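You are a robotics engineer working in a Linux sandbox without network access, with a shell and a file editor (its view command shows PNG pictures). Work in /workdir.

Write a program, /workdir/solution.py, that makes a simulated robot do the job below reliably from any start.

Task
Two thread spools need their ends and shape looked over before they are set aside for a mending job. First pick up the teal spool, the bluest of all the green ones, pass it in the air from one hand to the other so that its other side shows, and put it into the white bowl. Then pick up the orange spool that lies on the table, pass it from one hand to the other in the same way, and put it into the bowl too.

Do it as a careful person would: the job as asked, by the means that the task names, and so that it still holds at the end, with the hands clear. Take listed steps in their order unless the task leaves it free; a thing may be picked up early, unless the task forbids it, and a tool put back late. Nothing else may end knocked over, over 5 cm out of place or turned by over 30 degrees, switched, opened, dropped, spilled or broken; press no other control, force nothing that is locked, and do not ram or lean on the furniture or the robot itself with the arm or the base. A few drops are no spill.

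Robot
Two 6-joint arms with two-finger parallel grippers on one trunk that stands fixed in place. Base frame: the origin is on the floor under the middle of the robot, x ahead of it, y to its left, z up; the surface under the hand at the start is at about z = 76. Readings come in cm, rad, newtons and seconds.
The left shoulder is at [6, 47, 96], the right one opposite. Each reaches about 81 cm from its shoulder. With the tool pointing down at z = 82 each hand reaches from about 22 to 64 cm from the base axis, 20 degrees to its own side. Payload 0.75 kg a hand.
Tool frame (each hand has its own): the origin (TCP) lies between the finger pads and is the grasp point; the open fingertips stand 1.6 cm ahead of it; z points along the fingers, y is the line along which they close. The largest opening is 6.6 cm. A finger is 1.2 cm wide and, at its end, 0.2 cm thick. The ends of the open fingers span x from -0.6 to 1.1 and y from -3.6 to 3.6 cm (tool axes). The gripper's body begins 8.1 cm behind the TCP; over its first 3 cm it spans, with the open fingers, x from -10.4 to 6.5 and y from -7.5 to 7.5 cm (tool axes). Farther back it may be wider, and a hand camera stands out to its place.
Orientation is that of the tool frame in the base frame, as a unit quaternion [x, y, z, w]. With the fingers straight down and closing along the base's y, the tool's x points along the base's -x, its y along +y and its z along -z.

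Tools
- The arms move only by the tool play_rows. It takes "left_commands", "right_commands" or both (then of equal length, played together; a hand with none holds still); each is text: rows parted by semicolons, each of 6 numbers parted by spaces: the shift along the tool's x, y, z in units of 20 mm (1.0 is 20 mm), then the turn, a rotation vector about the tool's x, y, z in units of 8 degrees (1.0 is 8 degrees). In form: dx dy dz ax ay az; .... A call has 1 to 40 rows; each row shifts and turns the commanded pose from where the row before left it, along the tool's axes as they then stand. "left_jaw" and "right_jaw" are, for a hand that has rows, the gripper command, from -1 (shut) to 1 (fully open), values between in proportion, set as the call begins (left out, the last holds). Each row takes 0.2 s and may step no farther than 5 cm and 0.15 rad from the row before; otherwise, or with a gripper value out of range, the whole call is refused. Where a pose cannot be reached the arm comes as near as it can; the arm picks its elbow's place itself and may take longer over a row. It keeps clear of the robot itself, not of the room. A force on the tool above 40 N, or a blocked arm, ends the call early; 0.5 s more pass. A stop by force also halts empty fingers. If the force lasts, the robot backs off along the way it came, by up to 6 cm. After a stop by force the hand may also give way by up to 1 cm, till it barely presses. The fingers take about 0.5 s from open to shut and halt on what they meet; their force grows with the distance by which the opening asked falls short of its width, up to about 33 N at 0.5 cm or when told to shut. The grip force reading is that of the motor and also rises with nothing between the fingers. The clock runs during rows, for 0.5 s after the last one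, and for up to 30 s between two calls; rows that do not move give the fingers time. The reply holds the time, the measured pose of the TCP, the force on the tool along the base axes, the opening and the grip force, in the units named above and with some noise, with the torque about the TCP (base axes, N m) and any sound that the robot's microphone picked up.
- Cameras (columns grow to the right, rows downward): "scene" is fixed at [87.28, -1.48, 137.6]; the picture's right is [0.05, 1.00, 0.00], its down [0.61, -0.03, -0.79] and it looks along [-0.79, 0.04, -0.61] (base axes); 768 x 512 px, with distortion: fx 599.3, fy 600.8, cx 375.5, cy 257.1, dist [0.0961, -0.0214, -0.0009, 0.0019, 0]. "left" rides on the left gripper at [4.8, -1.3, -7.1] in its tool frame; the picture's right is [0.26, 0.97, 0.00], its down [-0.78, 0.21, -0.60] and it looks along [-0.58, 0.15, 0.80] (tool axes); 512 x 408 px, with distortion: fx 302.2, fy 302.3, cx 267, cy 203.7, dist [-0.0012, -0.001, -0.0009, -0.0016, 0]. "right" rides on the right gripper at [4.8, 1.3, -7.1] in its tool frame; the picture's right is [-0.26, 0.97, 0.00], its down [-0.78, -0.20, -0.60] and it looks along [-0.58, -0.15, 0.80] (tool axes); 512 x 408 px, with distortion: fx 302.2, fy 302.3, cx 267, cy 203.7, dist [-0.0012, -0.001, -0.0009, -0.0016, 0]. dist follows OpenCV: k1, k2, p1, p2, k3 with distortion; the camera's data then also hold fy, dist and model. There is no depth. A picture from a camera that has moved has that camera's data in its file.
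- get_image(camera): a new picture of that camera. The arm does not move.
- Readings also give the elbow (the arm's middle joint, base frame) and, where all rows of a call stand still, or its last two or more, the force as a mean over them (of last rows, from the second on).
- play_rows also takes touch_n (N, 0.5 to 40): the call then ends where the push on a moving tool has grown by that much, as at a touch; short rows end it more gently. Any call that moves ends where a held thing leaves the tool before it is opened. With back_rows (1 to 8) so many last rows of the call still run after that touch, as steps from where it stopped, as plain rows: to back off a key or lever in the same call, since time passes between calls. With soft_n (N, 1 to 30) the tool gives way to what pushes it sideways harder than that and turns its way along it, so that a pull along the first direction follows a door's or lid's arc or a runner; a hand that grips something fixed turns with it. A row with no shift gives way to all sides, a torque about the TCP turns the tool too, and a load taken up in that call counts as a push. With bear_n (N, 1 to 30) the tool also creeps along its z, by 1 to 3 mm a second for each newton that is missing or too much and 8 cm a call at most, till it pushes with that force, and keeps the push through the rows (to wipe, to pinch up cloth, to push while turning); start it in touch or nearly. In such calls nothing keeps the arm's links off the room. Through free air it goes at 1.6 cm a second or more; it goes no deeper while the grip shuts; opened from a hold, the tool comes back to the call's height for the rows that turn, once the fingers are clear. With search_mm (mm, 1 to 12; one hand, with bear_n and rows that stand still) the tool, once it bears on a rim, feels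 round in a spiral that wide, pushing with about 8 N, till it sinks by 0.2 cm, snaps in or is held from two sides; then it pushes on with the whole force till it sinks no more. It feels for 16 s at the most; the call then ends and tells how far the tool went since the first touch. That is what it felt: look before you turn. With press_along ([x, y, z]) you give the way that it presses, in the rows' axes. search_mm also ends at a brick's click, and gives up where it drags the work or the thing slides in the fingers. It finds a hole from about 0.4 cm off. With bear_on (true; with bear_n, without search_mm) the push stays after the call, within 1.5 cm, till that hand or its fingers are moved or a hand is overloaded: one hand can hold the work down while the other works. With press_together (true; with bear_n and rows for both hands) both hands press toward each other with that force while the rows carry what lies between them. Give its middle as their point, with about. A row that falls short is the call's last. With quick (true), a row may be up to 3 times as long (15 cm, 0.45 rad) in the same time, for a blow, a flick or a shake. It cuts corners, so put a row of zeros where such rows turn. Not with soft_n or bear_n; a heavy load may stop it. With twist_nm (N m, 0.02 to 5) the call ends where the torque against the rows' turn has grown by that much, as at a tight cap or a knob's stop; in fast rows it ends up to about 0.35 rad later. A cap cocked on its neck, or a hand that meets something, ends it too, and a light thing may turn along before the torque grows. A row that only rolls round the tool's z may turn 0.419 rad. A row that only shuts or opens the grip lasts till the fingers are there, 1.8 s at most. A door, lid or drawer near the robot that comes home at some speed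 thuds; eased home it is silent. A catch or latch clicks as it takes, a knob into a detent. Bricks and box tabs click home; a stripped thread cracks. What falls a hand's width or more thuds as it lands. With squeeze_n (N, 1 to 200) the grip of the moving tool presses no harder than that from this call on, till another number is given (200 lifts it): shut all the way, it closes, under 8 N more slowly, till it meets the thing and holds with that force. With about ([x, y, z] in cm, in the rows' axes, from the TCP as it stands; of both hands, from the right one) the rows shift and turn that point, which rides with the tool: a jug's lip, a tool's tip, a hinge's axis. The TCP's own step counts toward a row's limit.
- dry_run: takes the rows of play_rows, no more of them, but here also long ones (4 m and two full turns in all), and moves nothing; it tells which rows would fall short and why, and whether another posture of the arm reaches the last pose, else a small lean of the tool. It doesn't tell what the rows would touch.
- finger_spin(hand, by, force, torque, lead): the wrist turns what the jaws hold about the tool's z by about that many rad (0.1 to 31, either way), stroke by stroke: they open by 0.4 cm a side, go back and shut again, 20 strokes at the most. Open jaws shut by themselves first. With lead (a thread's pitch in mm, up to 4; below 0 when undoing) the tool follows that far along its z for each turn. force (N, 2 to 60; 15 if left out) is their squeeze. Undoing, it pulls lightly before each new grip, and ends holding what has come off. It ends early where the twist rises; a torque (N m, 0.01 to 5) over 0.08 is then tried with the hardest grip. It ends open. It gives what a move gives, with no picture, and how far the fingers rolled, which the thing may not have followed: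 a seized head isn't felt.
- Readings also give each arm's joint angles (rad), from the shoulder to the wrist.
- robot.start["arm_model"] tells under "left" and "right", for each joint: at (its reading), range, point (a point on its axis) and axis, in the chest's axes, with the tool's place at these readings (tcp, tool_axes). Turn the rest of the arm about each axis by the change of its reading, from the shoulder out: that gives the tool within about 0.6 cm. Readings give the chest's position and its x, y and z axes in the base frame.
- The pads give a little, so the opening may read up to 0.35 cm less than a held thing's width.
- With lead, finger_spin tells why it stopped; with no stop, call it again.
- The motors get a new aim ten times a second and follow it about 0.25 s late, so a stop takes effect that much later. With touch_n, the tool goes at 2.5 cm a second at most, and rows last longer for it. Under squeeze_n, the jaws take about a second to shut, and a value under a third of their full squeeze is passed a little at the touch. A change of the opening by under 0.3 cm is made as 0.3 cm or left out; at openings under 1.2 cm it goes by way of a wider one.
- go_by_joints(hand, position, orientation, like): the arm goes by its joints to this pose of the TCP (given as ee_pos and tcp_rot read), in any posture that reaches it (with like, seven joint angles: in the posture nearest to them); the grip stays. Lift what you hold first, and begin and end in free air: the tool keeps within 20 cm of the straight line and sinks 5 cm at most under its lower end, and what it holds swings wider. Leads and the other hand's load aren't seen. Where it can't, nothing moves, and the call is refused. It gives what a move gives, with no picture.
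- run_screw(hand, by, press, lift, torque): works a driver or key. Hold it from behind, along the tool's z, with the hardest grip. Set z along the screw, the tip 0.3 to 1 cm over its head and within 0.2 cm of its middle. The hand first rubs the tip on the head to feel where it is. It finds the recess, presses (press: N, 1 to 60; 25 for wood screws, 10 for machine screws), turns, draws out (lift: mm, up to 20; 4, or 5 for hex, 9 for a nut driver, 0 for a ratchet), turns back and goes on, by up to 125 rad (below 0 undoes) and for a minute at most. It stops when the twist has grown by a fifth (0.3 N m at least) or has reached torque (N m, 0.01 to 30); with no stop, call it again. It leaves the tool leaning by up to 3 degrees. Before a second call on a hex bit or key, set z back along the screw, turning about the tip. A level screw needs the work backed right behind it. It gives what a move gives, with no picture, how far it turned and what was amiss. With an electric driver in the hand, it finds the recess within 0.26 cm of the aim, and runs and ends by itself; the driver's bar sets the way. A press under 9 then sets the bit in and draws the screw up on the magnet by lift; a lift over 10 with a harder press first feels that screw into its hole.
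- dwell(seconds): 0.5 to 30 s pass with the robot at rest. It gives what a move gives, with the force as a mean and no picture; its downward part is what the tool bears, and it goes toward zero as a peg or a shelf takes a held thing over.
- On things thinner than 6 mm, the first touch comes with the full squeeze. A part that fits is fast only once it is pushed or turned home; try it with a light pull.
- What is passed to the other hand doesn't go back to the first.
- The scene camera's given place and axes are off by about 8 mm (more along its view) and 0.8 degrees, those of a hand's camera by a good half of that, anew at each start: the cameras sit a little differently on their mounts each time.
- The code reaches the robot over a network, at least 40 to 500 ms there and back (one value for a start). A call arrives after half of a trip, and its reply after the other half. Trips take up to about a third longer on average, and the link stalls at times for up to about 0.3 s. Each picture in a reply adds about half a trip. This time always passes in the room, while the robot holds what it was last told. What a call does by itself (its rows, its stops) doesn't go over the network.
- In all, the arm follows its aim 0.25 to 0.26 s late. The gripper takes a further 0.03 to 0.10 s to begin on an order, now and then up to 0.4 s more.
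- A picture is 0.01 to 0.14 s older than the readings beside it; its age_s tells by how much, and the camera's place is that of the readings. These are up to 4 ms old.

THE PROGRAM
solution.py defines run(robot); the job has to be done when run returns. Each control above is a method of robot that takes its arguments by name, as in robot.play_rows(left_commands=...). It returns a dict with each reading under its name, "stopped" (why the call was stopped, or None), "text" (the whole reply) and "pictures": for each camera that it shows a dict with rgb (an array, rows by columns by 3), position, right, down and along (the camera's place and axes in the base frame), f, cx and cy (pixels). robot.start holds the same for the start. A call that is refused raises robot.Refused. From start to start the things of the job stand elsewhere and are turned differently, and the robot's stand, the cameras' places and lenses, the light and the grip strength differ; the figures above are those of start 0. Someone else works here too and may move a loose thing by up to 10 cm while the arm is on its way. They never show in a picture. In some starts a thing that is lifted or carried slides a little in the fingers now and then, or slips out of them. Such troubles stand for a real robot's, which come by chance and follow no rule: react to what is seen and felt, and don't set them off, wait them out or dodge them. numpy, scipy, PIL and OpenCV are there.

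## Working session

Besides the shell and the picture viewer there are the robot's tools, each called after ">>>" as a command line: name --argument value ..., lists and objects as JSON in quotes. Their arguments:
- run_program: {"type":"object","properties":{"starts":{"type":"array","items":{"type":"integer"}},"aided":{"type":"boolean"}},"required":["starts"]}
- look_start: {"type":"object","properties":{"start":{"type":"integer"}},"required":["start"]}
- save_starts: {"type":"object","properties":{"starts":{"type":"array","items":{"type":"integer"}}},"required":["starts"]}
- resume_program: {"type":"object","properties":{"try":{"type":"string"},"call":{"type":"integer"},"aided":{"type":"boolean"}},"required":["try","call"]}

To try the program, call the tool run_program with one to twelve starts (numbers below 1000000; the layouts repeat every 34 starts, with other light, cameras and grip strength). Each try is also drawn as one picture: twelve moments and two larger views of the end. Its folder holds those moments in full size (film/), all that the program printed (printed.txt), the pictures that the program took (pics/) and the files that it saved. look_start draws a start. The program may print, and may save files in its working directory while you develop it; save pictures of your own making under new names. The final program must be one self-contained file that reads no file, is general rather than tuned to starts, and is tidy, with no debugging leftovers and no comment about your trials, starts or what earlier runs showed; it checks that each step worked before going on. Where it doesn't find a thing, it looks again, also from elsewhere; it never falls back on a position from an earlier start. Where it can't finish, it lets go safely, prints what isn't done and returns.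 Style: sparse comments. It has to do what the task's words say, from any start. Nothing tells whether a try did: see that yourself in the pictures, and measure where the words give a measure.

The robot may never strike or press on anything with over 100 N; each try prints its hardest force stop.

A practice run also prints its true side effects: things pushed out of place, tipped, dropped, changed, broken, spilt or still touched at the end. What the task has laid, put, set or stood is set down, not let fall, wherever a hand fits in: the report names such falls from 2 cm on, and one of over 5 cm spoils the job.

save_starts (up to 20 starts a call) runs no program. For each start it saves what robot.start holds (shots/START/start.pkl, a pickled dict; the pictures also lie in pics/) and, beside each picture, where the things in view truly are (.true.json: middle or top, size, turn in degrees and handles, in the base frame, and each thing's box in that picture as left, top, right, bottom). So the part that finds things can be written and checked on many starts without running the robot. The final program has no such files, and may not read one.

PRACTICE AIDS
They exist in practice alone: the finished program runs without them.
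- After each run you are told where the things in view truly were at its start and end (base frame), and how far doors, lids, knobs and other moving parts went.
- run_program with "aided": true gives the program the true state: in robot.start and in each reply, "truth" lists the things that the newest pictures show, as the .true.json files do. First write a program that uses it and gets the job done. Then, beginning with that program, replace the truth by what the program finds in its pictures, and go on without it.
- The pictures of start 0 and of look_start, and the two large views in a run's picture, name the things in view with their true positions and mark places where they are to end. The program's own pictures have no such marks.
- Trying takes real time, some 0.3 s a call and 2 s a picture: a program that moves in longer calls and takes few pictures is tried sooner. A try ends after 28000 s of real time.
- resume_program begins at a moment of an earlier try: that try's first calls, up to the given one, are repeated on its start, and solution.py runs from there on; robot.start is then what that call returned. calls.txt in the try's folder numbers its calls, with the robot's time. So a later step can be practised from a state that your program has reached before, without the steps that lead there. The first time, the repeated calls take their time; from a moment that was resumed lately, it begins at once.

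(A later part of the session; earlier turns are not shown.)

View /workdir/dev/m.png

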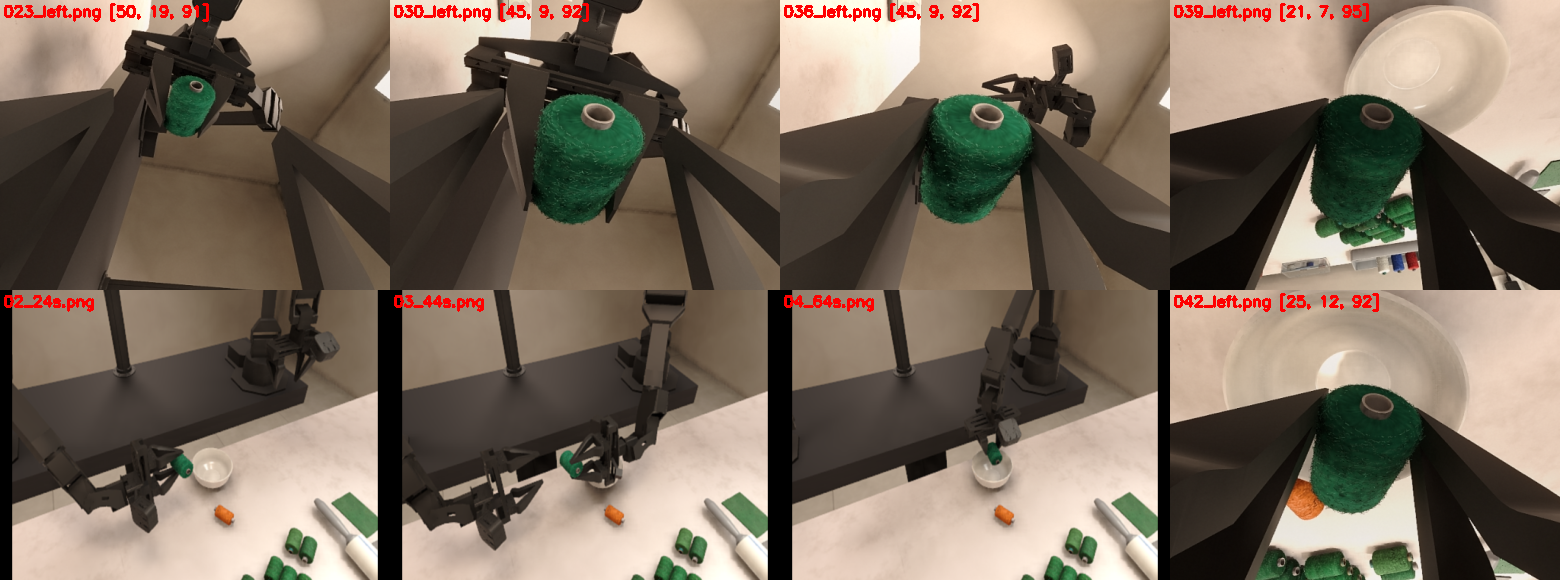

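View /workdir/dev/sheet.png

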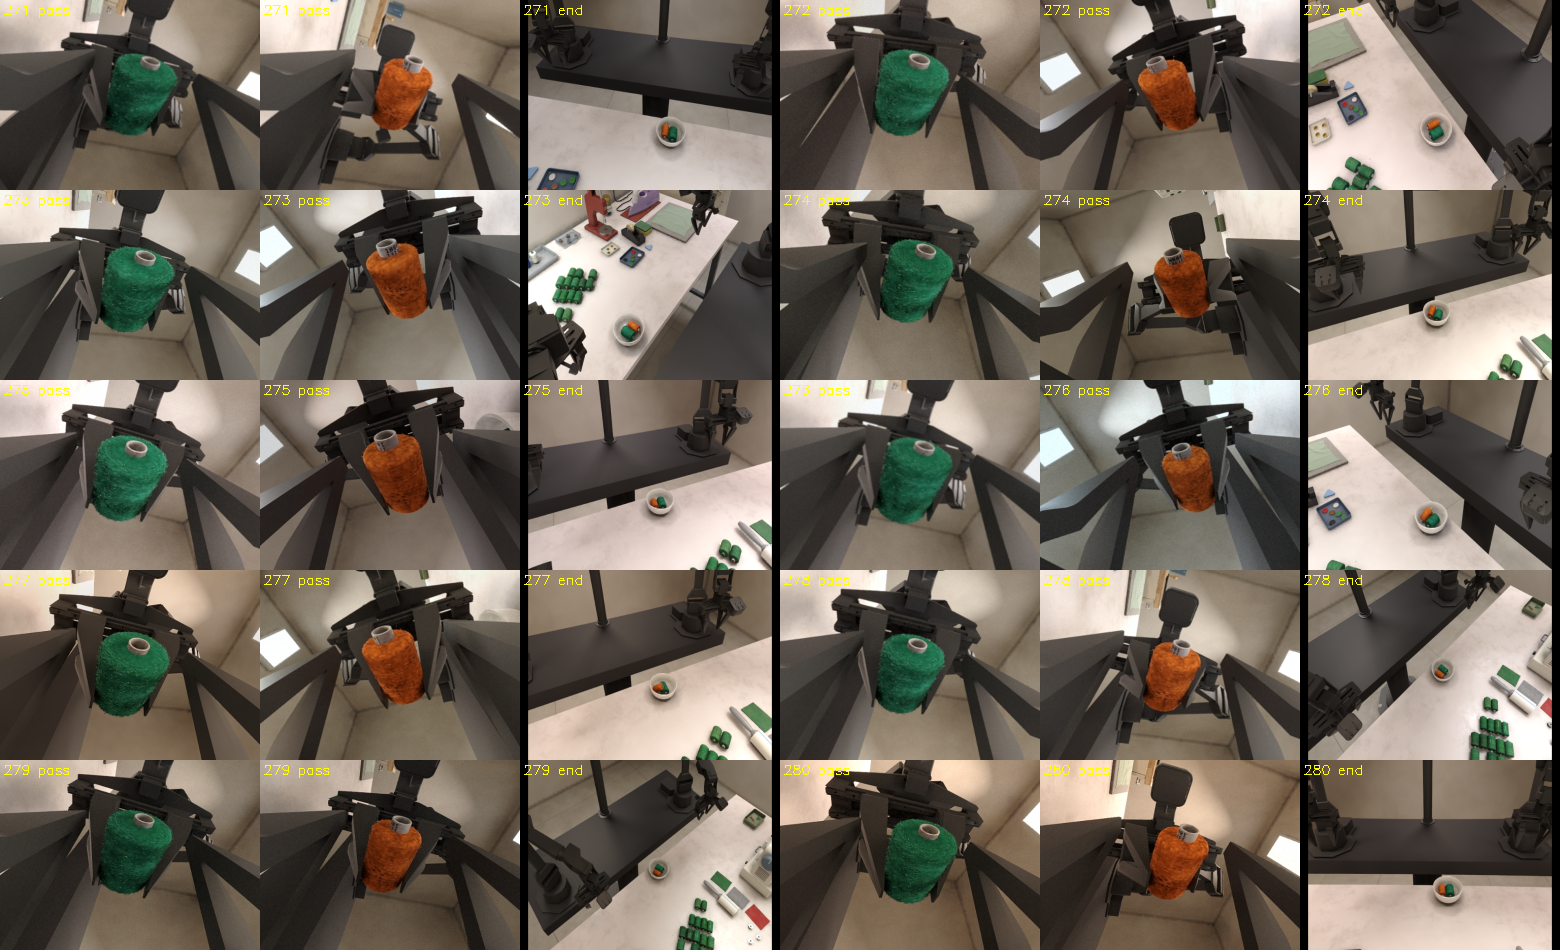

